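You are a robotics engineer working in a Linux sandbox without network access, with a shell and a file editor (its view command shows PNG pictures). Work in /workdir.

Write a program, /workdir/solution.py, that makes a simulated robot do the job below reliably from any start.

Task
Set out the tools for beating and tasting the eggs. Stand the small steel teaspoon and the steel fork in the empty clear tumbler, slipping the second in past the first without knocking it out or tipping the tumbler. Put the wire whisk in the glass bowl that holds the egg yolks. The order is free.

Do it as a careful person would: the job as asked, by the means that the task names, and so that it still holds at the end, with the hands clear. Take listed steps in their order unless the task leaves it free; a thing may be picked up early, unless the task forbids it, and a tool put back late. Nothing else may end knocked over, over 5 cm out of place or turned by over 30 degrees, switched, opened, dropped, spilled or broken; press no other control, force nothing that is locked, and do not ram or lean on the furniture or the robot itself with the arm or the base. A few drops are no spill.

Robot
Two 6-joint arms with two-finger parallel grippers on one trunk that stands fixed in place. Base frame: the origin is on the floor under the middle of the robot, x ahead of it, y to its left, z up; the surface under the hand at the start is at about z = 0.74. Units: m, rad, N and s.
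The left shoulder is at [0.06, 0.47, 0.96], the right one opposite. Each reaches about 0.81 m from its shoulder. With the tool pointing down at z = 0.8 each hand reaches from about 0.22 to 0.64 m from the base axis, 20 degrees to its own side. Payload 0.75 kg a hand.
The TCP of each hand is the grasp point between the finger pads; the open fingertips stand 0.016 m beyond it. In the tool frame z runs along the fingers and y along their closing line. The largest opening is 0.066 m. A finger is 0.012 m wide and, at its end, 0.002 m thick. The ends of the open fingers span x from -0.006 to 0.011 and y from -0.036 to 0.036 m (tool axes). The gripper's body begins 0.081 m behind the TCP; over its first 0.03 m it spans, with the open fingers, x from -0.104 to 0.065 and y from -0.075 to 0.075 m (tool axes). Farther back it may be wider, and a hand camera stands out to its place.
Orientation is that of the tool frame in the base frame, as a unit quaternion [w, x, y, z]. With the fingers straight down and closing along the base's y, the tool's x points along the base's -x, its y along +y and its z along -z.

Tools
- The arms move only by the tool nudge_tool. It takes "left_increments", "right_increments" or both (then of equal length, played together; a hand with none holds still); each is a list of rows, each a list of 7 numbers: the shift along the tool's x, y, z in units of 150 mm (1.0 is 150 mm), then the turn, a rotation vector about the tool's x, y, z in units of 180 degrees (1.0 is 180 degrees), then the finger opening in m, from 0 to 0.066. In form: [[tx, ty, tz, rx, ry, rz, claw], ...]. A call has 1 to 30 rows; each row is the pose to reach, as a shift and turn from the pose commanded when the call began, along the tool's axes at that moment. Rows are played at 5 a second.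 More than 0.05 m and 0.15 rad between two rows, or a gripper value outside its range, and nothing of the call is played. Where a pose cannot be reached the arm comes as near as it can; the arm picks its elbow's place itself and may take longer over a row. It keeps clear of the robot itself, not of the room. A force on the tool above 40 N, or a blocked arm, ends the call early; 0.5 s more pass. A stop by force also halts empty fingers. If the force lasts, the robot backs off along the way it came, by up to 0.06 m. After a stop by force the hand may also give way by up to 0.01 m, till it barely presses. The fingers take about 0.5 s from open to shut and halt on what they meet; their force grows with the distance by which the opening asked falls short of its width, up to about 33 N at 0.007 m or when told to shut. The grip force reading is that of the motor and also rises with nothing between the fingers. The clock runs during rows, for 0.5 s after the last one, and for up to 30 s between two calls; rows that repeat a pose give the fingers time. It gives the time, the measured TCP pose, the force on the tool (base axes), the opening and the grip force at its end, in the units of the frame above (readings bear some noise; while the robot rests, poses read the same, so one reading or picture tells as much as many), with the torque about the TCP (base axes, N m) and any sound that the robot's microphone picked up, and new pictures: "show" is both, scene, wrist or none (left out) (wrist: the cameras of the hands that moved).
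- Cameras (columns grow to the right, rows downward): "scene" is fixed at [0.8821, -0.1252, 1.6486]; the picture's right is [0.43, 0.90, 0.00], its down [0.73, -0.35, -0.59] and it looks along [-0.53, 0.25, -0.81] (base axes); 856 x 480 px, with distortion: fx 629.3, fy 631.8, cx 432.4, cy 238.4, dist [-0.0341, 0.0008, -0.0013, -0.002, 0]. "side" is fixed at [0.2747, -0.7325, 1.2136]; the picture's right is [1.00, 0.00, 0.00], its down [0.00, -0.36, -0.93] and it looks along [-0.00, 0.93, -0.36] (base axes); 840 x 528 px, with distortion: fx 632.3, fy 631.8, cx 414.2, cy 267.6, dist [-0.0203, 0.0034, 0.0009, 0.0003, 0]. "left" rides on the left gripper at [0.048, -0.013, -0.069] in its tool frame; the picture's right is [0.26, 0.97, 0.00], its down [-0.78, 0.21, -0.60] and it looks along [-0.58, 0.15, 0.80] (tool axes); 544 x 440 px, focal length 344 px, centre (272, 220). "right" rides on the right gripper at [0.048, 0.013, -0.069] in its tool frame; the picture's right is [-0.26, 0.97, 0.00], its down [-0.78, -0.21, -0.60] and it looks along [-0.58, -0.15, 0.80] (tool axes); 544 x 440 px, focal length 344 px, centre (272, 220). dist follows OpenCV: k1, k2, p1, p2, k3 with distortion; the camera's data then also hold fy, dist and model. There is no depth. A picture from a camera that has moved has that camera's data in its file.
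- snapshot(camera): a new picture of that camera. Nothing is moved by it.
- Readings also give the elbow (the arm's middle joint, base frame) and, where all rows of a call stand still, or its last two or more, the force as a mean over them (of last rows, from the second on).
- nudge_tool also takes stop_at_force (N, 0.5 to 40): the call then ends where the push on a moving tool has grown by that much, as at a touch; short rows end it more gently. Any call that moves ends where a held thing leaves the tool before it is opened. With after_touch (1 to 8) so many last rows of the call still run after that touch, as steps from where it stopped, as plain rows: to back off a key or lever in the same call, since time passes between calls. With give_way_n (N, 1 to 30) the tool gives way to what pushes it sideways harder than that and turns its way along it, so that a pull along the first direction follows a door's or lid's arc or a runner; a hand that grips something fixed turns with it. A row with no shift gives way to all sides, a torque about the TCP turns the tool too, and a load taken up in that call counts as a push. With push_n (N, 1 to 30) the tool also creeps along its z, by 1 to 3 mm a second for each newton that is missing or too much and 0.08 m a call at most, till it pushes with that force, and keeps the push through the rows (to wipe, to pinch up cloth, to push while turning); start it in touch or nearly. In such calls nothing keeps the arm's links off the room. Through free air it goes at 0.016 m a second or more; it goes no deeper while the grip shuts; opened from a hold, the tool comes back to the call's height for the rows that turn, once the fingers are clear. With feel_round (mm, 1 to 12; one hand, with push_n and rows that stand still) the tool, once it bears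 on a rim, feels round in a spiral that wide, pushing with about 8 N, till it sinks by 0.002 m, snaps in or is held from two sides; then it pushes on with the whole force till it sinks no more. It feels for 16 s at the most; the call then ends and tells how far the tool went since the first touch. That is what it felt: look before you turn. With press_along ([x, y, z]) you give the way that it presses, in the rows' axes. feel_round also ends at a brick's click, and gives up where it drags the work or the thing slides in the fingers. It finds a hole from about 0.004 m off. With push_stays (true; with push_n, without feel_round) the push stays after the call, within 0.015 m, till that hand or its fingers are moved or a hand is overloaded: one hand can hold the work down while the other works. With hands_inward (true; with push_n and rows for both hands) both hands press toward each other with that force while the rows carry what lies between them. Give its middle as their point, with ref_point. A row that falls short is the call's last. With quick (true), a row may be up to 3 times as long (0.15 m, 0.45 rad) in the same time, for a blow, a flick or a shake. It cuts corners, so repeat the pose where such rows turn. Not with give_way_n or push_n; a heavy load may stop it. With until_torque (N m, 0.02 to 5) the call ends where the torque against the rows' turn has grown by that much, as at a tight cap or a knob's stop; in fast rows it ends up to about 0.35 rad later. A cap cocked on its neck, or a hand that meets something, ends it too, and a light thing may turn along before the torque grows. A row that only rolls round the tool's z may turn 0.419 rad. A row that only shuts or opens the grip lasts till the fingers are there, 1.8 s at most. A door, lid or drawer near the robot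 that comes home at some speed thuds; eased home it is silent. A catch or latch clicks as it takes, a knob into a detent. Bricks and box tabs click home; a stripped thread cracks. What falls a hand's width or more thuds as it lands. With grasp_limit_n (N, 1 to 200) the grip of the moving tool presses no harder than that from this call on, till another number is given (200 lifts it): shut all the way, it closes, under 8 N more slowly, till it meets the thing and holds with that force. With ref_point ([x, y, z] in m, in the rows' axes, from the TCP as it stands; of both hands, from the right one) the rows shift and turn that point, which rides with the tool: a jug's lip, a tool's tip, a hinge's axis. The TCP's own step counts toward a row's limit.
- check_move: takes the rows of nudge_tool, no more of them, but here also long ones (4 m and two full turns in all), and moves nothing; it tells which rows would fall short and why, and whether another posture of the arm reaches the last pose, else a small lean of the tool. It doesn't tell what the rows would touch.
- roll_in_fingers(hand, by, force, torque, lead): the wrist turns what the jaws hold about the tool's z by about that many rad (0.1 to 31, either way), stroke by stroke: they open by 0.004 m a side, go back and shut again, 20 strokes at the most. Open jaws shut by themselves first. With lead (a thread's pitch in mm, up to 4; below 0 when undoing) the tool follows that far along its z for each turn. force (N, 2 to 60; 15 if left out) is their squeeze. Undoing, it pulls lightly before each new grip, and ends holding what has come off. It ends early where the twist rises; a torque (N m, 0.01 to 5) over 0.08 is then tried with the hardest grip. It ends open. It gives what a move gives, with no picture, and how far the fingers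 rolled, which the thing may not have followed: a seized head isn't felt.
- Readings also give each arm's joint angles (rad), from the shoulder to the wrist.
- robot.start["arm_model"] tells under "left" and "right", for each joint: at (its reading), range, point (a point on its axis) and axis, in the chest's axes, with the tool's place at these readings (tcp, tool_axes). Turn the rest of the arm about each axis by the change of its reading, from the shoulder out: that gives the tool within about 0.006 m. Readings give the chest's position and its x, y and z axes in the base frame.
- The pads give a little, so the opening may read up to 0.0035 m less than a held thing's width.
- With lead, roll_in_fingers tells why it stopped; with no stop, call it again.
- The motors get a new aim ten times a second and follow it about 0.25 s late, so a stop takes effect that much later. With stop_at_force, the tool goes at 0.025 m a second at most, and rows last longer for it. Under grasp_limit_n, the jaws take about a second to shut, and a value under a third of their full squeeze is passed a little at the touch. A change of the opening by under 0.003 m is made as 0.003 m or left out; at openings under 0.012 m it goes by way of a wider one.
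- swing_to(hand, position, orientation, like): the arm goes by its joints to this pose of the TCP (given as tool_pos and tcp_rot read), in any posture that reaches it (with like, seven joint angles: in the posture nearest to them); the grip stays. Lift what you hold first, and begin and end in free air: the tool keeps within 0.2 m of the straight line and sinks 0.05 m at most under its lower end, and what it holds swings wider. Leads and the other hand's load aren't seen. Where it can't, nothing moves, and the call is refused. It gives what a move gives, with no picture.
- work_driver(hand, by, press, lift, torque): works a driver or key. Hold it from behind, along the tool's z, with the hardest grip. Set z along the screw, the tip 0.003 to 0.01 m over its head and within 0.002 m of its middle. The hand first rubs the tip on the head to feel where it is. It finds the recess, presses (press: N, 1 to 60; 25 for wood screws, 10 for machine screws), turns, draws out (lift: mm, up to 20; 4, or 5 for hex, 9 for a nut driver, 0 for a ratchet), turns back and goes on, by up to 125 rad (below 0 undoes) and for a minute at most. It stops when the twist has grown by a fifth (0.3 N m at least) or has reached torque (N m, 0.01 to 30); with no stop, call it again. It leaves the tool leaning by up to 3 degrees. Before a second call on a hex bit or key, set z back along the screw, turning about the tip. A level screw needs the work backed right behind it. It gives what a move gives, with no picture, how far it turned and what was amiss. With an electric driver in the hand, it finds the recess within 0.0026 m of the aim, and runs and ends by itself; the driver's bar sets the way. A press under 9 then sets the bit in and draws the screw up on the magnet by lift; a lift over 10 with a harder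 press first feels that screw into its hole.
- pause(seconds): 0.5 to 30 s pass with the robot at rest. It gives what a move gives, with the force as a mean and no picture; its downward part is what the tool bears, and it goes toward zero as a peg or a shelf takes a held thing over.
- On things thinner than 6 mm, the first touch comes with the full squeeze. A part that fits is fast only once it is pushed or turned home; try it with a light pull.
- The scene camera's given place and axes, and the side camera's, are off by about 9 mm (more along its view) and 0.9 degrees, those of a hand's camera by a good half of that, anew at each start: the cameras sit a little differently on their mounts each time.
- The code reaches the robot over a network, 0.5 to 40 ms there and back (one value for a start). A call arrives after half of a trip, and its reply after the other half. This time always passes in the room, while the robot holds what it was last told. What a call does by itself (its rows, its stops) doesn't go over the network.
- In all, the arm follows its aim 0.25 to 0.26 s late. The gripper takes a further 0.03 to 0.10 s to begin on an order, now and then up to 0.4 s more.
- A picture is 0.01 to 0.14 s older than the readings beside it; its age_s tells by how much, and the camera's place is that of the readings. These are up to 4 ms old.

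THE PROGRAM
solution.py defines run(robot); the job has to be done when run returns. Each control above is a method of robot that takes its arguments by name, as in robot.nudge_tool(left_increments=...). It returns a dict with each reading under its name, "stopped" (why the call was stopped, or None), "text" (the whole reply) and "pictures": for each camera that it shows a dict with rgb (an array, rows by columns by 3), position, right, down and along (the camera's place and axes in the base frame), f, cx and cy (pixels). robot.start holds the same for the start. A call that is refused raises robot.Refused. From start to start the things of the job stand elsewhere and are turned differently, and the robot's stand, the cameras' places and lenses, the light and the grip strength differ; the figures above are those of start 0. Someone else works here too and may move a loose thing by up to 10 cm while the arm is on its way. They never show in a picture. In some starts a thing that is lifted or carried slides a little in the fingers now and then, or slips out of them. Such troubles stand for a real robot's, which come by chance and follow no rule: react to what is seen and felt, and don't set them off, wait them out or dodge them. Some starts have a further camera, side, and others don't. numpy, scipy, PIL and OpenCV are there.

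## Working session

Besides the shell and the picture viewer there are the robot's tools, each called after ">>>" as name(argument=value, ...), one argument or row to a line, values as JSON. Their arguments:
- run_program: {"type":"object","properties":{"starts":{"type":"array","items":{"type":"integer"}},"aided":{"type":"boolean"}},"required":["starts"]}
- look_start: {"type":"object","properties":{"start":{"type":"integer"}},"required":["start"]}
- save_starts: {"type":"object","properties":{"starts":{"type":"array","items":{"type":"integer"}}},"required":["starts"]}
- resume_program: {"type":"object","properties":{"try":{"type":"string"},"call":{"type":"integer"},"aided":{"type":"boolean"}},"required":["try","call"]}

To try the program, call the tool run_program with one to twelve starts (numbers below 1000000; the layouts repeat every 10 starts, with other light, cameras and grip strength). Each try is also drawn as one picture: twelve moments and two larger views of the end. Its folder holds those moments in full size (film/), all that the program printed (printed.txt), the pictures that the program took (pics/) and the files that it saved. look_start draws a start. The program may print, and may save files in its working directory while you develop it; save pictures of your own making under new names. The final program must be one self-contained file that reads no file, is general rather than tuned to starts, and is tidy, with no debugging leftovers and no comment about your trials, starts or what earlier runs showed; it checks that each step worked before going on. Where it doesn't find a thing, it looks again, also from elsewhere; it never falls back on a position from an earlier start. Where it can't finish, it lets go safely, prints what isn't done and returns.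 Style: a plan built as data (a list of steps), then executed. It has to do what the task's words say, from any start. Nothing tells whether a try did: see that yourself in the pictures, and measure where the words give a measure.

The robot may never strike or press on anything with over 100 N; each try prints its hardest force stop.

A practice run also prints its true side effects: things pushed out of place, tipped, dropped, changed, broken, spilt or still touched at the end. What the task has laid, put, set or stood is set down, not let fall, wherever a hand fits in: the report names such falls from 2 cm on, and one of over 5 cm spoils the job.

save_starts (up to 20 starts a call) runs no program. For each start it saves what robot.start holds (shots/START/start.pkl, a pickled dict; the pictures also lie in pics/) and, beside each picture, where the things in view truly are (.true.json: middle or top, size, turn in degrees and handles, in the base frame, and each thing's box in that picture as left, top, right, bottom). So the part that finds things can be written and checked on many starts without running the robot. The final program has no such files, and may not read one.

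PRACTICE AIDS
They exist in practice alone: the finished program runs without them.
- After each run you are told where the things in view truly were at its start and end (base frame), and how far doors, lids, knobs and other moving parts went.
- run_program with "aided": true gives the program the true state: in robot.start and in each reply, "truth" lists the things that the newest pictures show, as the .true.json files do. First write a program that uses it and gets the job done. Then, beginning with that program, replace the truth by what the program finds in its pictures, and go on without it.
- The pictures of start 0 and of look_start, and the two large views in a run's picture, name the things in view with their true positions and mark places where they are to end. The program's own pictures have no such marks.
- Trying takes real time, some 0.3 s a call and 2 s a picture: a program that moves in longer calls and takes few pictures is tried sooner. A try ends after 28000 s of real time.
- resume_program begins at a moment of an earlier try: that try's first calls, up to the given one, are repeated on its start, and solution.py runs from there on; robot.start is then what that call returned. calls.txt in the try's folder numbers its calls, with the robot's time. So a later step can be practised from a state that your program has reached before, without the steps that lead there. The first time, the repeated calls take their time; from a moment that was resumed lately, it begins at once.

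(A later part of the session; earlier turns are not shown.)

```bash
cd /workdir; cat src/20_vision.py
```

```text
# ---------------------------------------------------------------- seeing

RANDOM = np.random.default_rng(0)
WORKTOP = np.array([[0.18, -0.60], [0.75, 0.50]])
CIRCLE = heading(np.linspace(0, 2 * np.pi, 48, endpoint=False))
# A finger's edges as its own camera sees them: tool x, y outward from the pad, z.
FINGER_EDGE = np.array([[0.016, 0.024, -0.035], [0.005, 0.0015, 0.016],
                        [-0.005, 0.0, 0.016], [-0.022, 0.005, -0.035]])


def climb(score, guess, spread, tries=300, rounds=8):
    """Maximise score over rows of parameters by drawing ever closer round the best rows."""
    best, step = np.atleast_2d(guess), np.array(spread, float)
    for _ in range(rounds):
        drawn = best[RANDOM.integers(len(best), size=tries)] + RANDOM.normal(size=(tries, len(step))) * step
        drawn[:len(best)] = best
        value = score(drawn)
        best = drawn[np.argsort(-value)[:12]]
        step = 0.35 * (step + np.minimum(best.std(0), step))
    middle = best.mean(0)
    at_middle = score(middle[None])[0]
    return (middle, at_middle) if at_middle > value.max() - 0.02 else (best[0], value.max())


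def table_grid(area, step, height=TABLE):
    x, y = np.meshgrid(*(np.arange(a, b, step) for a, b in zip(*area)), indexing="ij")
    return np.stack([x, y, np.full_like(x, height)], -1)


def around(point, reach):
    return point[:2] + np.array([[-reach], [reach]])


def blur(image, sigma):
    return cv2.GaussianBlur(np.float32(image), (0, 0), sigma)


class View:
    """One picture with its camera, moved by `shift`. A hand's picture comes with its tool's pose and opening."""

    def __init__(self, picture, shift=np.zeros(3), tool=None, opening=None):
        self.eye = picture["position"] + shift
        axes = np.stack([picture["right"], picture["down"], picture["along"]], 1)
        self.R = Rotation.from_matrix(axes).as_matrix()
        self.focal = np.array([picture["f"], picture.get("fy", picture["f"])])
        self.centre = np.array([picture["cx"], picture["cy"]]) - 0.5
        self.lens = picture.get("dist")
        light = np.log(picture["rgb"].astype(np.float32) + 8)
        self.grey = light.mean(2)
        self.warmth = blur(light[..., 0] - light[..., 1:].mean(2), 0.8)
        self.yellow = light[..., 1] - light[..., 2]
        self.busy = np.minimum(blur(abs(blur(self.grey, 0.6) - blur(self.grey, 2)), 1.5) / 0.05, 1)
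        self.clear = np.ones_like(self.grey)
        self.tool, self.opening = tool, opening
        if tool is not None:
            self.hide_fingers()
        self.learn_table()

    def project(self, points):
        q = (points - self.eye) @ self.R
        uv = np.clip(q[..., :2] / np.maximum(q[..., 2:], 0.005), -2, 2)
        if self.lens is not None:
            k1, k2, p1, p2, k3 = self.lens
            r2 = (uv * uv).sum(-1, keepdims=True)
            skew = uv[..., :1] * p2 + uv[..., 1:] * p1
            uv = uv * (1 + r2 * (k1 + r2 * (k2 + r2 * k3)) + 2 * skew) + r2 * [p2, p1]
        return uv * self.focal + self.centre

    def sample(self, image, uv):
        flat = uv.reshape(-1, 2).astype(np.float32)
        rows = np.resize(flat, (len(flat) // 1000 + 1, 1000, 2))
        return cv2.remap(image, rows, None, cv2.INTER_LINEAR).ravel()[:len(flat)].reshape(uv.shape[:-1])

    def pixel(self, points):
        """What one pixel spans at these places."""
        return np.linalg.norm(points - self.eye, axis=-1) / self.focal[0]

    def at_height(self, point, height):
        """The place at that height on the ray through the point."""
        return self.eye + (point - self.eye) * (height - self.eye[2]) / (point[2] - self.eye[2])

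    def finger_edges(self, shift=np.zeros(3)):
        corners = [(FINGER_EDGE + [0, self.opening / 2, 0]) * [1, side, 1] for side in (-1, 1)]
        return self.project(self.tool.place(np.array(corners) - shift[..., None, None, :]))

    def hide_fingers(self):
        for a, b, c, d in self.finger_edges():
            outer, inner = b + 2000 * unit(a - b), c + 2000 * unit(d - c)
            wedge = np.array([outer, b, c, inner, outer + inner - b]).astype(np.int32)
            cv2.fillPoly(self.clear, [wedge], 0)
            cv2.polylines(self.clear, [wedge], True, 0, 5)

    def outlines(self, thing, poses, margin):
        """The utensil's outline in the picture at each pose, widened by so many pixels."""
        middle, step, half = (part[:, :SECTIONS] for part in sections(self, thing, poses))
        out = step * half[..., None] + margin * unit(step)
        return np.int32(np.round(np.concatenate([middle + out, (middle - out)[:, ::-1]], 1)))

    def hide(self, thing, pose, margin):
        """Leave the steel of this utensil, and so many metres round it, out of later searches."""
        outline = self.outlines(thing, stack([pose]), 0)
        cv2.fillPoly(self.plain, outline, 0)
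        cv2.polylines(self.plain, outline, True, 0, int(2 * margin / self.pixel(pose.p)) + 1)

    def mount_error(self):
        """How far the camera sits from its given place, told by the dark fingers' edges."""
        grey = blur(self.grey, 1.5)
        part = np.linspace([0.6, 0.2, 0.02], [0.98, 0.8, 0.4], 8).T[..., None]

        def contrast(shifts):
            edge = self.finger_edges(shifts)
            way = np.diff(edge, axis=2)[..., None, :]
            spots = edge[:, :, :-1, None] + way * part
            out = unit(way)[..., ::-1] * np.array([[1, -1], [-1, 1]])[:, None, None]
            steps = [self.sample(grey, spots + out * d) - self.sample(grey, spots - out * d) for d in (2, 6)]
            return np.clip(steps, 0, 1).mean((0, 2, 3, 4))

        return climb(contrast, np.zeros(3), [0.004] * 3, 600)

    def learn_table(self):
        """Measure each pixel's warmth (tint) and darkness (shade) against the bare table near it."""
        spots = table_grid([(0.25, -0.55), (0.55, 0.3)], 0.004)
        uv = self.project(spots)
        shown = self.sample(self.clear, uv) > 0.99
        self.tint, self.shade, self.plain, self.bare = np.zeros((4, *self.grey.shape), np.float32)
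        if shown.sum() < 50:
            return
        grey, warmth = (self.sample(image, uv[shown]) for image in (self.grey, self.warmth))
        level = np.percentile(grey, 70)
        counts, edges = np.histogram(warmth[grey > level - 0.3], np.arange(-0.6, 0.6, 0.004))
        hue = edges[np.convolve(counts, [1, 2, 3, 2, 1], "same").argmax()] + 0.002
        self.bare = np.float32((abs(blur(self.warmth, 2) - hue) < 0.015) & (self.grey > level - 0.7))
        sigma = min(40, 0.03 / self.pixel(spots[shown]).min())

        def spread(image):
            small = cv2.resize(np.float32(image), None, fx=0.25, fy=0.25, interpolation=cv2.INTER_AREA)
            return cv2.resize(blur(small, sigma / 4), image.shape[::-1])

        for width in (0.04, 0.022):
            table = self.clear * (abs(self.warmth - hue) < width) * (self.grey > level - 0.45)
            weight = spread(table) + 0.01
            hue = (spread(table * self.warmth) + 0.01 * hue) / weight
            level = (spread(table * self.grey) + 0.01 * level) / weight
        self.tint, self.shade = np.float32(self.warmth - hue), np.float32(level - self.grey)
        self.plain = self.clear * (abs(self.tint) < 0.1)


def sections(view, thing, poses):
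    """For each pose and section of a utensil: its pixel, pixels per metre across it, half its width."""
    spine = poses.place(thing.spine)
    across = unit(np.cross(poses.R[:, None, :, 0], spine - view.eye))
    share = across @ poses.R
    middle = view.project(spine)
    step = (view.project(spine + across * 0.005) - middle) / 0.005
    return middle, step, np.hypot(thing.wide * share[..., 1], thing.thick * share[..., 2])


def neck_match(view, poses):
    """1 where the picture is busy with the whisk's wires right up to its handle, and calm on the handle."""
    spine = poses.place(WHISK.point(WHISK.wires + np.outer([-1, 1], [3, 6, 10, 15, 22, 32]).ravel() / 1000))
    axis = poses.R[:, None, :, 0]
    uv = view.project(spine + unit(np.cross(axis, np.cross(view.eye - spine, axis))) * WHISK.gauge / 2)
    wires, handle = np.split((view.sample(view.busy, uv) - 0.5) * view.sample(view.clear, uv), 2, 1)
    return (wires - handle).mean(1)


def steel_match(view, thing, poses, slack=0.0, hidden_weight=1.0):
    """How well the picture shows the utensil at each pose; 1 is a perfect match.

    Steel is warmer in hue than the table, or mirrors something much darker or brighter.
    """
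    middle, step, half = sections(view, thing, poses)
    beside = half + np.maximum(0.0015, 2.2 / np.maximum(np.linalg.norm(step, axis=-1), 1)) + slack
    offsets = np.array([-beside, beside] + [half * k for k in (-0.85, -0.55, -0.25, 0.25, 0.55, 0.85)])
    uv = middle + offsets[..., None] * step
    grey, tint = view.sample(view.grey, uv), view.sample(view.tint, uv)
    seen = view.sample(view.plain, uv[:2]).min(0) > 0.99
    warm = (tint[2:] - 0.004) / np.where(thing.wiry, 0.018, 0.028)
    dark = (grey[:2].min(0) - grey[2:] - 0.2) / 0.35
    bright = (grey[2:] - grey[:2].max(0) - 0.1) / 0.3
    halves = np.clip(np.max([warm, dark, bright], 0), 0, 1).reshape(2, 3, *half.shape)
    cue = np.where(thing.wiry, halves.max(1), halves.mean(1))
    cue = 0.5 * (cue.min(0) + cue.mean(0)) - np.clip((tint[:2].max(0) - 0.015) / 0.03, 0, 1)
    beyond_the_ends = np.clip(cue * seen, 0, 1)[:, SECTIONS + 2 * (thing is WHISK):].sum(1)
    cue, weight = np.where(seen, cue, 0.35)[:, :SECTIONS], np.where(seen, 1, hidden_weight)[:, :SECTIONS]
    match = np.average(cue, 1, weight) - 0.04 * beyond_the_ends
    return 0.75 * match + 0.3 * neck_match(view, poses) if thing is WHISK else match


def handle_match(view, thing, poses, slack=0.0):
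    """How well the picture shows the neck and both edges of a thick handle at each pose; 1 is a perfect match."""
    middle, step, half = (part[:, :SECTIONS][:, ~thing.wiry[:SECTIONS]] for part in sections(view, thing, poses))
    offsets = np.array([[side * (half + out) for side in (-1, 1)] for out in (-0.0015 - slack, 0.0015 + slack)])
    uv = middle + offsets[..., None] * step
    inside, outside = view.sample(view.grey, uv)
    cue = np.clip(abs(inside - outside) / 0.2, 0, 1) * view.sample(view.clear, uv[1])
    return 0.55 * cue.min(0).mean(1) + 0.55 * neck_match(view, poses)


def lying(rows):
    """Poses on the table from rows of x, y, z and yaw."""
    return Pose(rows[..., :3], turn(2, rows[..., 3]))


def candidates(view, thing, seeds):
    """The best poses of a lying utensil whose handle covers one of the seeds, as (score, pose)."""
    rows = np.array([np.c_[seeds + heading(yaw) * 0.2 * thing.length, np.full(len(seeds), yaw)]
                     for yaw in rad(np.arange(0, 360, 4))])
    scores = np.ravel([steel_match(view, thing, lying(part), 0.002) for part in rows])
    rows, found = rows.reshape(-1, 4), []
    for _ in range(6):
        row = rows[scores.argmax()]
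        scores[(apart(rows, row) < 0.03) & (abs(wrap(rows[:, 3] - row[3])) < 0.4)] = -1
        row, score = climb(lambda r: steel_match(view, thing, lying(r)) - (8 * (r[:, 2] - TABLE)) ** 2,
                           row, [0.004, 0.004, 0.003, 0.04], 200, 6)
        found.append((score, lying(row)))
    return found


def refit(view, thing, pose):
    """Adjust a lying utensil's pose to a near picture; height and slope take up the arm's errors."""
    def poses(rows):
        return Pose(pose.p + rows[..., :3], turn(2, rows[..., 3]) @ pose.R @ turn(1, rows[..., 4]))

    def score(rows):
        tried = poses(rows)
        slope = tried.R[:, 2, 0]
        under_the_hand = tried.p[:, 2] + slope * ((view.tool.p - tried.p)[:, :2] * tried.R[:, :2, 0]).sum(1)
        doubt = (20 * (under_the_hand - TABLE)) ** 2 + 2 * slope ** 2 + 40 * (rows[:, :3] ** 2).sum(1)
        return steel_match(view, thing, tried, hidden_weight=0.05) - doubt

    row, best = climb(score, np.zeros(5), [0.006, 0.006, 0.006, 0.04, 0.04], 400, 10)
    return best, poses(row)


def overlap(a, pose_a, b, pose_b):
    gaps = apart(pose_a.place(a.spine)[:, None], pose_b.place(b.spine)) - a.wide[:, None] - b.wide
    return max((gaps.min(0) < 0).mean(), (gaps.min(1) < 0).mean()) > 0.3


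def identify(view, things, area):
    """The utensils that lie in the area, as {thing: (score, pose)}; no steel is counted twice."""
    spots = table_grid(area, 0.002, TABLE + 0.006)
    uv = view.project(spots)
    cue = np.maximum(view.sample(view.tint, uv) / 0.03, (view.sample(view.shade, uv) - 0.4) / 0.5)
    cue = blur(np.clip(cue, 0, 1), 0.8) * (cv2.blur(view.sample(view.plain, uv), (11, 11)) > 0.8)
    cue *= np.minimum(cv2.blur(view.sample(view.bare, uv), (21, 21)), 0.3)
    order = np.argsort(-cue[::2, ::2], axis=None)[:500]
    seeds = spots[::2, ::2].reshape(-1, 3)[order] - UP * 0.006
    choices = [[None] + [(thing, *c) for c in candidates(view, thing, seeds) if c[0] > 0.6] for thing in things]

    def worth(choice):
        if any(overlap(a, pose_a, b, pose_b) for (a, _, pose_a), (b, _, pose_b) in combinations(choice, 2)):
            return -1
        return sum((score - 0.6) * thing.length ** 0.5 for thing, score, _ in choice)

    best = max(([c for c in choice if c] for choice in product(*choices)), key=worth)
    return {thing: (score, pose) for thing, score, pose in best}


def disc(radius):
    return cv2.getStructuringElement(cv2.MORPH_ELLIPSE, (2 * radius + 1, 2 * radius + 1))


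def line_size(pixel):
    return int(np.clip(0.004 / pixel, 2, 12))


def dark_lines(view, pixel):
    """How much darker thin lines are than what lies beside them, where a pixel spans so much."""
    return cv2.morphologyEx(blur(view.grey, 0.7), cv2.MORPH_BLACKHAT, disc(line_size(pixel)))


def find_tumbler(view, area):
    """The middle of the tumbler's rim, which shows as a thin dark ring, and how sure that is."""
    spots = table_grid(area, 0.003, TABLE + TUMBLER.height).reshape(-1, 3)
    spots = spots[view.sample(np.ones_like(view.grey), view.project(spots)) > 0.5]
    if len(spots) == 0:
        return None, 0
    pixel = np.percentile(view.pixel(spots), 30)
    size = line_size(pixel)
    line = dark_lines(view, pixel) * view.clear
    strong = np.clip(line / 0.3, 0, 1)
    wide = cv2.dilate(strong, disc(max(1, size // 2))) - blur(strong, 3 * size)
    ring = CIRCLE * (TUMBLER.radius - 0.0015)
    spots = np.concatenate([view.eye + (spots - view.eye) * k for k in (0.95, 1.0, 1.05)])
    rough = sum(view.sample(wide, view.project(spots + point)) for point in ring[::2])
    soft = blur(np.sqrt(line), max(0.7, 0.0007 / pixel))

    def rims(rows):
        middle = rows[:, :3] + unit(rows[:, :3] - view.eye) * rows[:, 3:4]
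        return Pose(middle, turn(0, rows[:, 4]) @ turn(1, rows[:, 5]))

    def darkness(rows):
        return view.sample(soft, view.project(rims(rows).place(ring))).mean(1) - 0.5 * (rows[:, 4:] ** 2).sum(1)

    spread = [0.001, 0.001, 0.001, 6 * pixel, 0.03, 0.03]
    fits = [climb(darkness, np.r_[spots[k], 0, 0, 0], spread) for k in np.argsort(-rough)[:3]]
    rim = rims(max(fits, key=lambda fit: fit[1])[0][None])
    peak = cv2.dilate(line, disc(1))
    on, inside, outside = (view.sample(peak, view.project(rim.place(ring * k))) for k in (1, 0.8, 1.2))
    return rim.p[0], ((on > 0.12) & (on > 1.5 * np.minimum(inside, outside))).mean()


def find_bowl(view, area):
    """The middle of the rim of the bluish glass bowl, and how sure that is."""
    spots = table_grid(area, 0.006, TABLE + BOWL.height)
    bluish = np.float32(view.tint < -0.045) * (view.shade < 1.2) * view.clear
    spots = spots[cv2.blur(view.sample(bluish, view.project(spots)), (29, 29)) > 0.15]
    if len(spots) == 0:
        return None, 0
    walls = np.array([CIRCLE * BOWL.radius * width - UP * BOWL.height * depth
                      for width, depth in ((1, 0), (0.88, 0.4), (0.7, 0.72))])
    tint, grey = blur(view.tint, 1), blur(view.grey, 1)

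    def edge(centres, gap):
        middle = view.project(centres)[:, None]
        out = view.project(centres[:, None, None] + walls) - middle[:, None]
        out = np.take_along_axis(out, np.linalg.norm(out, axis=-1).argmax(1)[:, None, :, None], 1)[:, 0]
        uv = np.array([middle + out * (1 - gap), middle + out * (1 + gap)])
        (inner, outer), (dim, light) = view.sample(tint, uv), view.sample(grey, uv)
        cue = np.maximum((np.minimum(outer, 0.02) - inner) / 0.06, np.minimum(light - dim, 0.25) / 0.35)
        return np.where(view.sample(view.clear, uv).min(0) > 0.99, np.clip(cue, 0, 1), 0.25).mean(1)

    first = spots[edge(spots, 0.09).argmax()]
    centre, _ = climb(lambda c: edge(c, 0.025) + edge(c, 0.06) - (10 * (c[:, 2] - first[2])) ** 2,
                      first, [0.006] * 3)
    return centre, edge(centre[None], 0.05)[0]


def shows_yolks(view, rim):
    uv = view.project(table_grid(around(rim, 0.06), 0.003, TABLE + 0.015))
    yellow = view.sample(view.yellow - np.median(view.yellow[view.plain > 0]), uv)
    return ((yellow > 0.35) & (view.sample(view.tint, uv) > 0.45)).mean() > 0.03


def find_vessel(view, vessel, area):
    return (find_tumbler if vessel is TUMBLER else find_bowl)(view, area)


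def past_the_fingers(views):
    """What shut fingers leave free of these pictures from one hand: all but the large dark parts."""
    grey = blur(np.max([view.grey for view in views], 0), 1.5)
    fingers = np.uint8(views[0].clear == 0)
    limit = (np.median(grey[fingers > 0]) + np.percentile(grey, 92)) / 2
    dark = np.uint8(grey < limit)
    dark[:fingers.any(1).argmax() - 10] = 0
    return 1 - np.float32(cv2.dilate(cv2.morphologyEx(dark, cv2.MORPH_OPEN, disc(24)), disc(4)))


def find_held(views, thing, pose):
    """Adjust a held utensil's pose for how it has swivelled, and slid out, between the pads.

    Only what is held stays put between two pictures that the hand takes from different places.
    """
    light = [blur(np.exp(view.grey - np.percentile(view.grey, 92)), 1) for view in views]
    first, last = (np.array(np.gradient(image)) for image in light)
    agree = (first * last).sum(0) - 0.5 * ((first - last) ** 2).sum(0)
    edges = np.clip(np.sqrt(np.maximum(agree, 0)) / 0.012 - 0.3, 0, 1)
    changed = np.clip(abs(light[0] - light[1]) / 0.06 - 0.5, 0, 1)
    dark = np.maximum(*light) < 0.25
    weight = np.float32(np.maximum(edges, 0.12 * dark) - 0.12 - 0.3 * changed) * past_the_fingers(views)
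    view = views[-1]
    pads = view.tool @ Pose(np.array([0, 0, 0.012]), np.eye(3))

    def poses(rows):
        swivel = Pose(np.zeros(3), turn(1, rows[..., 3]) @ turn(2, rows[..., 4]))
        return pads @ swivel @ pads.inverse() @ pose @ Pose(rows[..., :3], np.eye(3))

    def covered(outline):
        inside = cv2.fillPoly(np.zeros(weight.shape, np.uint8), [outline], 1)
        return cv2.mean(weight, inside)[0] * cv2.countNonZero(inside) / 2000

    def score(rows):
        doubt = ((rows * [15, 80, 60, 0.5, 5]) ** 2).sum(1) + (200 * np.minimum(rows[:, 0], 0)) ** 2
        return [covered(outline) for outline in view.outlines(thing, poses(rows), 3)] - doubt

    seeds = [(slid, 0, 0, swivel, 0) for slid in np.linspace(0, 0.02, 5) for swivel in rad(np.arange(-9, 36, 3))]
    row, _ = climb(score, seeds, [0.003, 0.001, 0.001, 0.03, 0.015])
    return poses(row)


def rim_past_fingers(views, rim):
    """The tumbler's rim near that place, and how sure that is, from the arc beside a held utensil.

    The last of two pictures counts; lines that are in both belong to the hand.
    """
    free, view = past_the_fingers(views), views[-1]
    before, line = (np.clip(dark_lines(v, v.pixel(rim)) / 0.3, 0, 1) for v in views)
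    line = np.clip(line - before, 0, 1) * free
    ring = heading(np.linspace(0, 2 * np.pi, 96, endpoint=False)) * (TUMBLER.radius - 0.0015)

    def along(image, rims):
        return view.sample(image, view.project(rims[..., None, :] + ring))

    def score(image, rims):
        return along(image, rims).mean(1) - 30 * (((rims - rim) * [1, 1, 3]) ** 2).sum(1)

    rough, fine = (blur(line, sigma) - blur(line, 12) for sigma in (2.5, 1.5))
    spots = table_grid(around(rim, 0.025), 0.001, rim[2]).reshape(-1, 3)
    found, _ = climb(lambda rims: score(fine, rims), spots[np.argsort(-score(rough, spots))[:12]], [0.001] * 3)
    hits = (along(cv2.dilate(line, disc(2)), found) > 0.4).sum()
    return found, (hits + 2) / (along(free, np.array([rim, found])).sum(1).max() + 4)


def leaning(thing, vessel, rim, rows):
    """Poses in a vessel from rows of: x and y of the foot, x and y at the rim's height, roll."""
    level = np.zeros(rows.shape[:-1] + (1,))
    foot = rim + np.concatenate([rows[..., :2], level + vessel.floor - vessel.height], -1)
    down = foot - rim - np.concatenate([rows[..., 2:4], level + thing.thick[-5]], -1)
    R = turn(2, bearing(down)) @ turn(1, -np.arcsin(unit(down)[..., 2])) @ turn(0, rows[..., 4])
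    R = R @ turn(1, np.arctan2(*(thing.point(thing.foot) - thing.point(0.11))[[2, 0]]))
    return Pose(foot - R @ thing.point(thing.foot), R)


def find_leaning(view, thing, vessel, rim, yaw):
    """How well the picture shows the utensil leaning in the vessel, and its pose; yaw is the likeliest."""
    def score(rows, slack=0.0):
        poses = leaning(thing, vessel, rim, rows)
        foot, top = np.linalg.norm(rows[:, :2], axis=1), np.linalg.norm(rows[:, 2:4], axis=1)
        outside = np.maximum(foot - vessel.play, 0) + np.maximum(top - vessel.radius + 0.003, 0)
        turned = np.clip(abs(wrap(bearing(poses.R[..., 0]) - yaw)) - 0.3, 0, 0.7)
        if thing is WHISK:
            return handle_match(view, thing, poses, slack) - 30 * outside - turned
        return steel_match(view, thing, poses, slack, 0.3) - 30 * outside - 0.3 * turned

    seeds = np.array([np.r_[heading(a)[:2] * vessel.play * part, heading(a + b)[:2] * (0.004 - vessel.radius), roll]
                      for a, b, part, roll in product(rad(np.arange(0, 360, 6)), rad(np.arange(-60, 61, 12)),
                                                      (-0.5, 0, 0.5, 0.75, 1), (0, np.pi / 2, np.pi))])
    row, best = climb(score, seeds[np.argsort(-score(seeds, 0.002))[:12]], [0.003] * 4 + [0.3], 500)
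    return best, leaning(thing, vessel, rim, row)
```

```bash
cd /workdir; cat src/40_plan.py
```

```text
# ---------------------------------------------------------------- choosing how to do it

LEAN = rad(17)
WHISK_SLOPE = rad(25)
DROOP = rad(15)
CELL = 0.005
# Heights over the grasp at which the hand looks, and how far back it stays to see the whole handle.
APPROACH = [(0.11, 0.05), (0.05, 0.03), (0.014, 0.0)]


@dataclass
class Grip:
    """Where and how an arm takes a lying utensil: distance from its tip and the fingers' angles."""
    arm: Arm
    thing: Utensil
    along: float
    pitch: float
    roll: float = 0.0
    skew: float = 0.0

    @property
    def opening(self):
        return self.thing.gauge + 0.025

    @property
    def sink(self):
        """How far a rolled hand comes down as its lower finger shuts along the table."""
        return (self.opening - self.thing.gauge) / 2 * abs(np.sin(self.roll))

    def tool(self):
        """The tool's pose in the utensil's frame, with the open fingers on the table."""
        R = fingers_down(self.skew, self.pitch, self.roll)
        rise = 0.0055 * abs(np.sin(self.pitch)) + self.opening / 2 * abs(np.sin(self.roll))
        return Pose(np.array([self.thing.length / 2 - self.along, 0, rise]) - R[:, 2] * FINGERTIP, R)

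    def shut(self):
        """Shutting the fingers turns the utensil in line with them."""
        return replace(self, skew=0.0)

    def above(self, pose, height, back):
        return self.arm.raised(pose @ (self.tool() + [-back, -2 * back * np.tan(self.roll), 0]), height)

    def held_at(self, pose):
        """The grip that the hand, as it stands, has on the utensil at that pose."""
        tool = pose.inverse() @ self.arm.pose
        fingers = tool.R[:, 2]
        return replace(self.shut(), along=self.thing.length / 2 - tool.p[0] - fingers[0] * FINGERTIP,
                       pitch=np.arctan2(fingers[0], -fingers[2]))

    def holds(self):
        """Whether the fingers have the handle, be it by its edges or by its faces."""
        return 0.6 * self.thing.outline[-1, 3] < self.arm.opening < self.thing.gauge + 0.008


@dataclass
class Entry:
    """A way into a vessel: the utensil's poses over the mouth and at rest, counted from the rim's middle."""
    mouth: Pose
    rest: Pose

    def at(self, depth):
        return Pose(self.mouth.p + (self.rest.p - self.mouth.p) * depth, self.rest.R)


def entries(thing, vessel, foot):
    """All ways in. The whisk reaches to the far wall, lest its heavy handle tip it out over the rim.

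    Cutlery goes in head first, leaning away from the hand, on the side of an earlier piece's foot.
    """
    for azimuth in rad(np.arange(-180.0, 180, 10)):
        ahead, aside = heading(azimuth), heading(azimuth + np.pi / 2)
        if vessel is TUMBLER:
            R = turn(2, azimuth + np.pi) @ turn(1, np.pi / 2 - LEAN)
            shift = aside * 0.006 * (aside @ foot) - ahead * 0.003 - R @ thing.point(0.02)
            yield Entry(Pose(shift + UP * 0.042, R), Pose(shift + UP * (0.028 - vessel.height), R))
        else:
            R = turn(2, azimuth) @ turn(1, WHISK_SLOPE)
            shift = ahead * 0.05 - R @ thing.point(0.045)
            yield Entry(Pose(shift + UP * 0.06, R), Pose(shift + UP * (0.046 - vessel.height), R))


def ball_gap(centres, radii, others, other_radii):
    return (np.linalg.norm(centres[..., None, :] - others, axis=-1) - other_radii).min(-1) - radii


def body_of(thing, pose):
    return pose.place(thing.spine[:SECTIONS:2]), np.maximum(thing.wide, thing.thick)[:SECTIONS:2]


class Table:
    """A map of what stands where, and the choices that follow from it.

    The fixed camera is off by much the same for all that it has `mapped`; that `offset` is
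    learnt whenever a hand sees one of these things from close by.
    """

    def __init__(self, arms):
        self.arms = arms
        self.poses, self.placed, self.mapped = {}, {}, set()
        self.offset, self.whim = np.zeros(3), 0.0
        self.corner = self.bare = None

    def note(self, thing, pose):
        """Keep where a utensil lies, or a vessel stands with all that it holds."""
        pose = pose + UP * (TABLE + thing.height - pose.p[2])
        for content in self.inside(thing):
            self.poses[content] += pose.p - self.poses[thing].p
        self.poses[thing] = pose
        self.placed.pop(thing, None)

    def agrees(self, thing, pose, within=0.05):
        known = self.poses.get(thing)
        return known is not None and apart(known.p, pose.p) < within and known.angle_to(pose) < 0.3

    def align(self, thing, pose):
        """Note what a hand sees from close by; true if the map holds, which then shifts along as a whole."""
        holds = thing in self.mapped and self.agrees(thing, pose, 0.06)
        if holds:
            shift = (pose.p - self.poses[thing].p) * [1, 1, 0]
            self.offset, self.corner = self.offset + shift, self.corner + shift[:2]
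            self.poses = {other: known + shift for other, known in self.poses.items()}
        self.note(thing, pose)
        return holds

    def inside(self, vessel):
        """What has been brought to the vessel, the latest first."""
        return [thing for thing, place in self.placed.items() if place is vessel][::-1]

    def choose(self, merits):
        """The number of the best option. After a failure, chance has a say, so as not to repeat it."""
        merits = np.asarray(merits)
        return (merits + self.whim * RANDOM.random(len(merits)) * (merits > 0.3)).argmax()

    def note_bare_parts(self, view):
        bare = np.uint8(view.sample(view.bare, view.project(table_grid(WORKTOP, CELL))) > 0.5)
        bare = cv2.morphologyEx(np.pad(cv2.medianBlur(bare, 5), 9), cv2.MORPH_CLOSE, disc(7))
        self.corner, self.bare = WORKTOP[0] - 9 * CELL, cv2.distanceTransform(bare, cv2.DIST_L2, 3) * CELL

    def room(self, points):
        """How far these places lie inside the bare part of the table."""
        cell = np.clip(np.round((points[..., :2] - self.corner) / CELL), 0, np.array(self.bare.shape) - 1).astype(int)
        return self.bare[cell[..., 0], cell[..., 1]]

    def gap(self, centres, radii, without=()):
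        """The least distance from these balls to the robot's stand, the vessels and the utensils.

        A piece in the tumbler may lean any way once another has gone in past it.
        """
        def to_block(beside, top):
            return np.hypot(np.maximum(beside, 0), np.maximum(centres[..., 2] - top, 0)) - radii

        gaps = [to_block(centres[..., 0] - 0.18, 0.85)]
        for thing, pose in self.poses.items():
            if thing in VESSELS:
                gaps.append(to_block(apart(centres, pose.p) - thing.radius, pose.p[2]))
            elif thing not in without:
                gaps.append(ball_gap(centres, radii, *body_of(thing, pose)))
        for thing in [thing for thing in self.inside(TUMBLER) if thing not in without][1:]:
            gaps.append(to_block(apart(centres, self.poses[TUMBLER].p) - 0.5 * thing.length, TABLE + thing.length))
        return np.min(gaps, 0).min(-1)

    def merit(self, arm, tool, opening, without=()):
        """1 for a pose of the tool that is easy and well clear of everything, 0 or less for a bad one."""
        centres, radii = arm.balls(tool, opening)
        body_height = (centres[..., 2] - radii - TABLE)[..., 2 * len(FINGER_BALLS):].min(-1)
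        return np.minimum(arm.ease(tool), (np.minimum(self.gap(centres, radii, without), body_height) - 0.004) / 0.02)

    def grip_merit(self, grip, pose):
        stages = [(grip.above(pose, *APPROACH[0]), OPEN), (grip.above(pose, *APPROACH[1]), grip.opening),
                  (pose @ grip.tool(), grip.opening)]
        merit = np.min([self.merit(grip.arm, *stage, without=[grip.thing]) for stage in stages], 0)
        return merit - 0.3 * abs(grip.pitch - 0.2) - 0.5 * abs(grip.roll) - 0.8 * abs(grip.skew)

    def foot_in(self, vessel, but):
        """The level direction to the foot of another utensil in the vessel; zero if there is none."""
        feet = [heading(bearing(self.poses[thing].R[:, 0])) for thing in self.inside(vessel) if thing is not but]
        return feet[0] if feet else np.zeros(3)

    def entry_merit(self, grip, vessel, entry):
        """How well the hand fits along this way in. A second piece best goes in crosswise to the first."""
        arm, merits = grip.arm, []
        tools = [(entry.at(depth) + self.poses[vessel].p) @ grip.shut().tool() for depth in (0, 0.5, 1)]
        for tool in tools + [backed_off(arm, tools[-1], vessel)]:
            merits.append(np.minimum(arm.ease(tool), 2 * self.merit(arm, tool, grip.opening, [grip.thing])))
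        ahead = heading(bearing(entry.rest.R[..., 0])) * (-1 if vessel is TUMBLER else 1)
        return np.min(merits, 0) - 1.5 * (ahead @ self.foot_in(vessel, grip.thing)) ** 2 + 0.1 * (ahead[..., 0] - 1)

    def best_entry(self, grip, vessel):
        """The best way in, after its merit. A first piece should leave a crosswise way for the second."""
        foot = self.foot_in(vessel, grip.thing)
        ways = list(entries(grip.thing, vessel, foot))
        stacked = Entry(stack([way.mouth for way in ways]), stack([way.rest for way in ways]))
        merits = self.entry_merit(grip, vessel, stacked)
        if vessel is TUMBLER and not foot.any():
            second = np.max([self.entry_merit(Grip(arm, FORK, FORK.holds[0], rad(12)), vessel, stacked)
                             for arm in self.arms], 0)
            crosswise = np.maximum(np.roll(second, len(ways) // 4), np.roll(second, -len(ways) // 4))
            merits += 0.5 * (np.maximum(crosswise, 0) - 1)
        best = self.choose(merits)
        return merits[best], ways[best]

    def placing_grips(self, thing, vessel):
        """Grips by the end of the handle, each with the merit of its best way into the vessel."""
        for arm, pitch in product(self.arms, rad([2, 12, 22, 32])):
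            grip = Grip(arm, thing, thing.holds[0], pitch)
            merit, _ = self.best_entry(grip, vessel)
            if merit > -0.3:
                yield from ((merit, replace(grip, skew=skew)) for skew in rad([0, -10, 10]))

    def direct(self, thing, vessel, pose):
        """The best grip for taking the utensil from that pose straight to its vessel, after its merit."""
        options = [(self.grip_merit(grip, pose), entering, grip) for entering, grip in self.placing_grips(thing, vessel)]
        if not options:
            raise Trouble(f"no arm finds a way into the {vessel.name}")
        *merits, grip = options[self.choose([min(merits) + 0.3 * sum(merits) for *merits, _ in options])]
        return min(merits), grip

    def stopover(self, thing, vessel, grips):
        """The best free spot to move the utensil to with one of these grips: merit, grip, pose."""
        spots = table_grid(WORKTOP, 0.025).reshape(-1, 3)
        spots = spots[self.room(spots) > 0.03]
        rows = np.concatenate([np.c_[spots, np.full(len(spots), yaw)] for yaw in rad(np.arange(0, 360, 15))])
        centres, radii = body_of(thing, lying(rows))
        free = np.minimum((self.room(centres) - radii).min(-1), self.gap(centres, radii, [thing]))
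        rows, free = rows[free > 0.012], free[free > 0.012]
        if len(rows) == 0:
            raise Trouble(f"there is no free spot for the {thing.name}")
        onward = np.full(len(rows), -1.0)
        for merit, grip in self.placing_grips(thing, vessel):
            if grip.skew == 0:
                onward = np.maximum(onward, np.minimum(self.grip_merit(grip, lying(rows)), merit))
        onward = np.minimum(onward, free / 0.04)
        keep = np.argsort(-onward)[:600]
        rows, onward, here = rows[keep], onward[keep], self.poses[thing]
        effort = 0.5 * apart(rows, here.p) + 0.04 * here.angle_to(lying(rows))
        options = []
        for taking, grip in grips:
            merit = np.minimum(np.minimum(self.grip_merit(grip.shut(), lying(rows)) + 0.2, taking + 0.2), onward)
            best = self.choose(merit - effort)
            options.append((merit[best] - effort[best] + 0.3 * taking, merit[best], grip, lying(rows[best])))
        return options[self.choose([option[0] for option in options])][1:]

    def carrying_grips(self, thing):
        """The best grips for just moving the utensil, with their merits."""
        holds = thing.holds[1:]
        grips = [Grip(arm, thing, *how) for arm in self.arms for how in product(
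            holds, rad([-25, -12, 0, 12, 25, 40]), rad([0, -12, 12, -22, 22]), rad([0, -12, 12]))]
        rated = [(self.grip_merit(grip, self.poses[thing]) - 0.04 * holds.index(grip.along), grip) for grip in grips]
        return sorted(rated, key=lambda pair: -pair[0])[:20]

    def vantage(self, arm, target):
        """A pose of the open hand that has the target lengthwise between the fingers in its picture, with its merit."""
        end, swerve, pitch = (a.ravel() for a in np.meshgrid(
            [0, np.pi], rad(np.arange(-75, 76, 15)), rad([-20, -10, 0, 10, 20, 30])))
        R = fingers_down(bearing(target.R[:, 0]) + end + swerve, pitch)
        tools = Pose(target.p + (R @ unit(CAMERA)) * 0.3, R)
        merits = np.minimum(arm.ease(tools), self.gap(*arm.balls(tools, OPEN)) / 0.07)
        merits = np.where(merits > 0.3, 1 + merits - 0.3 * abs(swerve) - 0.3 * abs(pitch), -1)
        best = self.choose(merits - 0.05 * tools.angle_to(arm.aim))
        return merits[best], Pose(tools.p[best], R[best])

    def route(self, arm, goal, load=None):
        """Rows that lead the arm up, across and down to the goal, as low as is safe."""
        other = next(a for a in self.arms if a is not arm)
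        without, best = [load.thing] if load else [], (-np.inf, None)
        for level in np.arange(min(arm.aim.p[2], goal.p[2]), 1.25, 0.03):
            stops = [arm.aim] + [arm.raised(pose, max(0, level - pose.p[2])) for pose in (arm.aim, goal)] + [goal]
            legs = [joint_rows(arm, a, b) for a, b in zip(stops, stops[1:])]
            tools = arm.pose_of(legs[1]) + -TRAIL * UP
            centres, radii = arm.balls(tools, arm.claw)
            gap = ball_gap(centres, radii, *other.balls(other.pose, OPEN)).min() - 0.02
            for grip in (load, replace(load, pitch=load.pitch + DROOP)) if load else ():
                carried, sizes = body_of(grip.thing, tools @ grip.tool().inverse())
                centres, radii = np.concatenate([centres, carried], -2), np.r_[radii, sizes]
            gap = min(gap, self.gap(centres, radii, without).min(), (centres[..., 2] - radii).min() - TABLE - 0.005)
            merit = min(gap / 0.025, 2 + 2 * min(arm.ease(stops[1]), arm.ease(stops[2])))
            if merit > best[0]:
                best = merit, np.concatenate([leg[1:] for leg in legs])
            if merit >= 1:
                break
        if best[0] < 0:
            raise Trouble(f"the {arm.name} arm finds no free way")
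        return [arm.pose_of(joints) for joints in best[1]]


def backed_off(arm, tool, vessel):
    """Where the opened hand leaves the handle free and has the whole vessel in its picture."""
    back, rise = (0.06, 0.03) if vessel is TUMBLER else (0.04, 0.1)
    return arm.raised(tool + tool.R[..., 2] * -back, rise)


def joint_rows(arm, start, goal):
    """Joint angles from start to goal, near enough to each other to be played as rows."""
    first, last = arm.joints(start), arm.joints(goal)
    fine = arm.pose_of(np.linspace(first, last, 21))
    steps = Pose(fine.p[1:], fine.R[1:]), Pose(fine.p[:-1], fine.R[:-1])
    most = max(np.linalg.norm(steps[0].p - steps[1].p, axis=1).max() / 0.035, steps[0].angle_to(steps[1]).max() / 0.13)
    return np.linspace(first, last, int(np.ceil(20 * most - 1e-3)) + 1)
```

```bash
cd /workdir; cat src/50_job.py
```

```text
# ---------------------------------------------------------------- doing it

PARKING = np.array([0.30, 0.52, 1.08])
CROSSWISE = turn(2, np.pi / 2)
# Places that cover the table between them, in the order in which they are looked at.
LOOKOUTS = [Pose(np.array([x, y, TABLE]), CROSSWISE) for x, y in [
    (0.36, -0.04), (0.35, -0.26), (0.36, 0.12), (0.30, -0.42), (0.46, -0.16),
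    (0.29, -0.10), (0.46, -0.38), (0.50, 0.26), (0.32, 0.30), (0.54, 0.04)]]
# The match that leaves no doubt, and the one that will do in a look aimed at the thing.
SURE = {TEASPOON: 0.88, FORK: 0.88, WHISK: 0.8, TUMBLER: 0.85, BOWL: 0.7}
LIKELY = {TEASPOON: 0.76, FORK: 0.78, WHISK: 0.7, TUMBLER: 0.8, BOWL: 0.57}
SEEN_LEANING = {TEASPOON: 0.58, FORK: 0.66, WHISK: 0.69}


class Job:
    def __init__(self, robot):
        self.robot = robot
        self.arms = [Arm(robot, name) for name in ("right", "left")]
        self.table = Table(self.arms)
        self.load = self.entry = self.rim = None
        self.sought, self.missing = set(UTENSILS + VESSELS), set()

    def done(self, thing):
        return thing in self.table.placed and thing not in self.sought | self.missing

    def loose(self):
        return [thing for thing in UTENSILS if not self.done(thing)]

    # -------- getting about

    def travel(self, arm, goal):
        arm.play(self.table.route(arm, goal, self.load))

    def parked(self, arm):
        return apart(arm.aim.p, PARKING * [1, arm.side, 1]) < 0.05

    def park(self, arm):
        if not self.parked(arm):
            self.travel(arm, Pose(PARKING * [1, arm.side, 1], fingers_down(0.0)))

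    def take_turn(self, arm, goal):
        """Move the other arm out of the way, then this one to the goal with its hand open."""
        for other in self.arms:
            if other is not arm:
                self.park(other)
        arm.claw = OPEN
        self.travel(arm, goal)

    # -------- finding things

    def found(self, thing):
        self.sought.discard(thing)
        self.missing.discard(thing)

    def look_into(self, view, vessel, rim):
        """Strike off the utensils that a hand's picture shows in the vessel."""
        table = self.table
        for thing in table.inside(vessel):
            score, pose = find_leaning(view, thing, vessel, rim, bearing(table.poses[thing].R[:, 0]))
            if score >= SEEN_LEANING[thing]:
                table.poses[thing] = pose + (table.poses[vessel].p - rim)
                self.found(thing)
                view.hide(thing, pose, 0.003)

    def lying_in(self, view, area):
        for thing in filter(self.done, UTENSILS):
            view.hide(thing, self.table.poses[thing], 0.025)
        return identify(view, self.loose(), area) if self.loose() else {}

    def study(self, view, target=None):
        """What a picture shows, as {thing: (score, pose)}; a vessel's contents count only where it is the target."""
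        seen = {}
        for vessel in VESSELS:
            rim, score = find_vessel(view, vessel, WORKTOP)
            if score > 0.55:
                seen[vessel] = score, Pose(rim, CROSSWISE)
                if target and apart(target.p, rim) < 0.15:
                    self.look_into(view, vessel, rim)
        return seen | self.lying_in(view, WORKTOP)

    def from_afar(self):
        """The fixed camera's view, and what it shows, each thing at its proper height."""
        view = View(self.robot.snapshot(camera="scene")["pictures"]["scene"], self.table.offset)
        return view, {thing: (score, Pose(view.at_height(pose.p, TABLE + thing.height), pose.R))
                      for thing, (score, pose) in self.study(view).items()}

    def adopt(self, afar):
        """Map what the fixed camera shows beyond doubt, or where it is known to be.

        It takes a nearer look to make out the whisk's wires, or what stands in a vessel.
        """
        table = self.table
        for thing, (score, pose) in afar.items():
            if thing not in (WHISK, *table.placed) and (score >= SURE[thing] or table.agrees(thing, pose)):
                table.note(thing, pose)
                table.mapped.add(thing)
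                self.found(thing)

    def look_at(self, target):
        """Study the place with the hand that gets at it best; each find is placed by the nearest mapped thing."""
        table = self.table
        options = [(*table.vantage(arm, target), arm) for arm in self.arms]
        merit, vantage, arm = max(options, key=lambda option: option[0] - 0.2 * self.parked(option[2]))
        if merit < 0:
            return {}
        self.take_turn(arm, vantage)
        seen = self.study(arm.look(), target)
        marks = [(pose.p, table.poses[thing].p - pose.p) for thing, (_, pose) in seen.items()
                 if thing in table.mapped and table.agrees(thing, pose, 0.08)]
        for thing, (score, pose) in seen.items():
            error = min([(0.2, np.zeros(3))] + [(apart(mark, pose.p), error) for mark, error in marks],
                        key=lambda pair: pair[0])[1]
            seen[thing] = score, pose + error
        return seen

    def search(self, hints):
        """Look with the hands at the hints, then at doubtful finds, then all over, till nothing is sought."""
        queue = [(2, *hint) for hint in hints] + [(0, None, lookout) for lookout in LOOKOUTS]
        tried = []
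        while queue and self.sought and len(tried) < 20:
            _, wanted, target = queue.pop(np.argmax([urgency for urgency, _, _ in queue]))
            if wanted and (wanted not in self.sought or any(
                    thing is wanted and apart(place, target.p) < 0.03 for thing, place in tried)):
                continue
            tried.append((wanted, target.p))
            for thing, (score, pose) in self.look_at(target).items():
                aimed_at = thing is wanted and apart(pose.p, target.p) < 0.08
                if score < (LIKELY if aimed_at else SURE)[thing]:
                    queue.append((score - LIKELY[thing] + 0.03, thing, pose))
                elif thing in self.sought:
                    if thing in self.table.placed or not self.table.agrees(thing, pose):
                        self.table.note(thing, pose)
                    self.found(thing)
        self.missing |= self.sought
        self.sought = set()

    def survey(self):
        """Bring the map up to date, from afar where that will do."""
        for arm in self.arms:
            self.park(arm)
        view, afar = self.from_afar()
        self.table.note_bare_parts(view)
        self.table.mapped = set()
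        self.adopt(afar)
        self.search([(thing, pose) for thing, (_, pose) in afar.items()] + list(self.table.poses.items()))
        self.adopt(afar)

    # -------- steps

    def follow(self, arm, thing, pose):
        score, pose = refit(arm.look(), thing, pose)
        if score < 0.6:
            raise Trouble(f"the {thing.name} is no longer there")
        return pose

    def check_load(self):
        if not self.load.holds():
            raise Trouble(f"the {self.load.thing.name} is not in the {self.load.arm.name} hand")

    def let_go(self):
        self.check_load()
        self.load.arm.set_fingers(self.load.opening)
        self.load = None

    def pick(self, grip):
        """Take the utensil off the table, looking at it again at each height."""
        arm, thing, table = grip.arm, grip.thing, self.table
        self.take_turn(arm, grip.above(table.poses[thing], *APPROACH[0]))
        found = self.lying_in(arm.look(), around(table.poses[thing].p, 0.17))
        if thing not in found:
            raise Trouble(f"the {thing.name} is no longer there")
        pose = found[thing][1]
        if not table.align(thing, pose) and table.grip_merit(grip, table.poses[thing]) < -table.whim:
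            raise Trouble(f"the {thing.name} does not lie as expected")
        if apart(arm.aim.p, grip.above(pose, *APPROACH[0]).p) > 0.03:
            self.travel(arm, grip.above(table.poses[thing], *APPROACH[0]))
        if table.merit(arm, grip.above(pose, *APPROACH[1]), OPEN, [thing]) < 0.8:
            arm.set_fingers(grip.opening)
        for stage in APPROACH[1:]:
            arm.steer(grip.above(pose, *stage))
            pose = self.follow(arm, thing, pose)
            arm.claw = grip.opening
        goal = grip.above(pose, *APPROACH[-1])
        for _ in range(3):
            if apart(arm.pose.p, goal.p) > 0.003:
                arm.steer(goal + UP * (arm.pose.p[2] - goal.p[2]))
        arm.touch_down(TABLE + grip.tool().p[2], 0.016)
        pose = self.follow(arm, thing, pose)
        if abs((pose.inverse() @ arm.pose).place(UP[None] * FINGERTIP)[0, 1]) > 0.009:
            raise Trouble(f"the {thing.name} is not between the fingers")
        self.load = grip.held_at(pose)
        arm.set_fingers(0.0, grip.sink)
        self.check_load()
        arm.lift(0.07)
        self.check_load()

    def set_down(self, pose):
        grip, arm = self.load, self.load.arm
        tool = pose @ grip.tool()
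        self.travel(arm, arm.raised(tool, 0.06))
        self.check_load()
        self.table.note(grip.thing, pose)
        self.table.mapped.add(grip.thing)
        arm.steer(tool + UP * 0.018)
        arm.touch_down(tool.p[2], 0.035)
        self.let_go()
        arm.lift(0.08)

    def sight(self, grip, vessel):
        """Settle the way in, seeing the vessel from where the hand will work so that the arm's errors cancel."""
        arm, table = grip.arm, self.table
        expected, self.entry = table.best_entry(grip, vessel)
        goal = backed_off(arm, (self.entry.rest + table.poses[vessel].p) @ grip.shut().tool(), vessel)
        self.take_turn(arm, arm.raised(goal, 0.04))
        arm.steer(goal)
        view = arm.look()
        self.rim, score = find_vessel(view, vessel, around(table.poses[vessel].p, 0.08))
        if score < 0.6 or (vessel is BOWL and not shows_yolks(view, self.rim)):
            raise Trouble(f"the {vessel.name} is no longer there")
        table.align(vessel, Pose(self.rim, CROSSWISE))
        self.look_into(view, vessel, self.rim)
        if table.entry_merit(grip, vessel, self.entry) < min(expected - 0.2, 0.3):
            raise Trouble(f"the way into the {vessel.name} is not as expected")

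    def tool_at(self, depth):
        return (self.entry.at(depth) + self.rim) @ self.load.tool()

    def check_vessel(self, vessel, views, least):
        """The vessel's rim, made sure of again while the hand holds something over it."""
        if vessel is TUMBLER:
            rim, score = rim_past_fingers(views, self.rim)
            moved = score < least
        else:
            rim, (score, pose) = self.rim, self.from_afar()[1].get(vessel, (0, None))
            moved = vessel in self.table.mapped and score >= SURE[vessel] and not self.table.agrees(vessel, pose, 0.025)
        if moved:
            raise Trouble(f"the {vessel.name} is no longer there")
        return rim

    def bring(self, vessel):
        """Carry the utensil over the vessel's mouth and line it up as it now sits in the fingers."""
        arm, thing, table = self.load.arm, self.load.thing, self.table
        table.placed[thing], table.poses[thing] = vessel, self.entry.rest + table.poses[vessel].p
        self.travel(arm, arm.raised(self.tool_at(0), 0.045))
        views = [arm.look()]
        arm.steer(self.tool_at(0))
        views.append(arm.look())
        self.check_load()
        self.rim = self.check_vessel(vessel, views, 0.6)
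        if vessel is TUMBLER:
            self.load = self.load.held_at(find_held(views, thing, arm.pose @ self.load.tool().inverse()))
        if table.entry_merit(self.load, vessel, self.entry) < -0.5:
            raise Trouble(f"the {thing.name} sits badly in the fingers")
        for _ in range(2):
            if apart(arm.pose.p, self.tool_at(0).p) > 0.004:
                arm.steer(self.tool_at(0))

    def lower(self, vessel):
        """Ease the utensil down to the vessel's floor; if that fails, draw it straight out again."""
        arm, thing = self.load.arm, self.load.thing
        try:
            before, free_lag = arm.look(), 0.011
            for depth in (0.2, 0.4, 0.6, 0.75, 0.9, 1):
                arm.steer(self.tool_at(depth), 0.008)
                self.check_load()
                if arm.lag() > free_lag + 0.005:
                    arm.stop_pressing()
                    break
                free_lag = max(arm.lag(), 0.006)
                if depth == 0.4:
                    self.check_vessel(vessel, [before, arm.look()], 0.45)
            if arm.pose.p[2] > self.tool_at(1).p[2] + 0.02:
                raise Trouble(f"something holds the {thing.name} up")
        except Trouble:
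            arm.line(arm.aim + UP * (self.tool_at(0).p[2] + 0.03 - arm.aim.p[2]), 0.012)
            raise

    def release(self, vessel):
        """Let go, back off and see that the vessel holds all that it should."""
        arm, table = self.load.arm, self.table
        self.let_go()
        self.sought |= set(table.inside(vessel))
        arm.steer(backed_off(arm, arm.pose, vessel))
        arm.set_fingers(OPEN)
        view = arm.look()
        rim, score = find_vessel(view, vessel, around(self.rim, 0.04))
        if score > 0.55:
            self.look_into(view, vessel, rim)
        if self.sought:
            raise Trouble(f"it is not clear what the {vessel.name} holds")

    # -------- planning and mending

    def plan(self, thing, vessel):
        """The steps that bring the utensil into the vessel, by way of a handier spot if need be."""
        table = self.table
        if self.missing & {thing, vessel}:
            raise Trouble(f"the {thing.name} or the {vessel.name} is nowhere to be seen")
        steps = []
        merit, grip = table.direct(thing, vessel, table.poses[thing])
        if merit < 0.45:
            better, carrying, spot = table.stopover(thing, vessel, table.carrying_grips(thing))
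            if better > merit:
                steps = [(self.pick, carrying), (self.set_down, spot)]
                merit, grip = table.direct(thing, vessel, spot)
                merit = min(merit, better)
        if merit < 0.1 - table.whim:
            raise Trouble(f"no hand gets at the {thing.name}")
        return steps + [(self.sight, grip, vessel), (self.pick, grip), (self.bring, vessel),
                        (self.lower, vessel), (self.release, vessel)]

    def note_loss(self):
        """What has slipped out of the hand lies about there, unless it was over its vessel."""
        grip, self.load = self.load, None
        pose = grip.arm.pose @ grip.tool().inverse()
        if apart(pose.p, self.table.poses[dict(GOALS)[grip.thing]].p) > 0.12:
            self.table.note(grip.thing, lying(np.r_[pose.p, bearing(pose.R[:, 0])]))
        grip.arm.set_fingers(grip.opening)

    def free_hands(self):
        """Lift both hands off the table, and lay down what one of them still holds."""
        if self.load and not self.load.holds():
            self.note_loss()
        for arm in self.arms:
            if arm.pose.p[2] < TABLE + 0.06:
                arm.lift(0.09)
            if arm.adrift:
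                arm.fix_aim()
        if self.load:
            thing = self.load.thing
            self.adopt(self.from_afar()[1])
            self.set_down(self.table.stopover(thing, dict(GOALS)[thing], [(1.0, self.load)])[2])

    def attempt(self, thing, vessel):
        self.free_hands()
        self.sought |= self.missing & {thing, vessel}
        self.survey()
        if not self.done(thing):
            for step, *arguments in self.plan(thing, vessel):
                step(*arguments)

    def finish(self):
        for _ in range(3):
            with suppress(Trouble, self.robot.Refused):
                self.free_hands()
                for arm in self.arms:
                    self.park(arm)
                return


GOALS = [(TEASPOON, TUMBLER), (FORK, TUMBLER), (WHISK, BOWL)]
ATTEMPTS = 10


def run(robot):
    job, failures = Job(robot), Counter()
    while todo := [goal for goal in GOALS if not job.done(goal[0]) and failures[goal] < ATTEMPTS]:
        goal = min(todo, key=lambda goal: failures[goal] // 5)
        job.table.whim = min(0.1 * failures[goal], 0.4)
        try:
            job.attempt(*goal)
        except (Trouble, robot.Refused) as trouble:
            print(f"{goal[0].name}: {trouble}")
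            failures[goal] += 1
            job.sought |= set(goal)
    job.finish()
    for thing, vessel in GOALS:
        if not job.done(thing):
            print(f"Not done: the {thing.name} was not seen in the {vessel.name}.")
```

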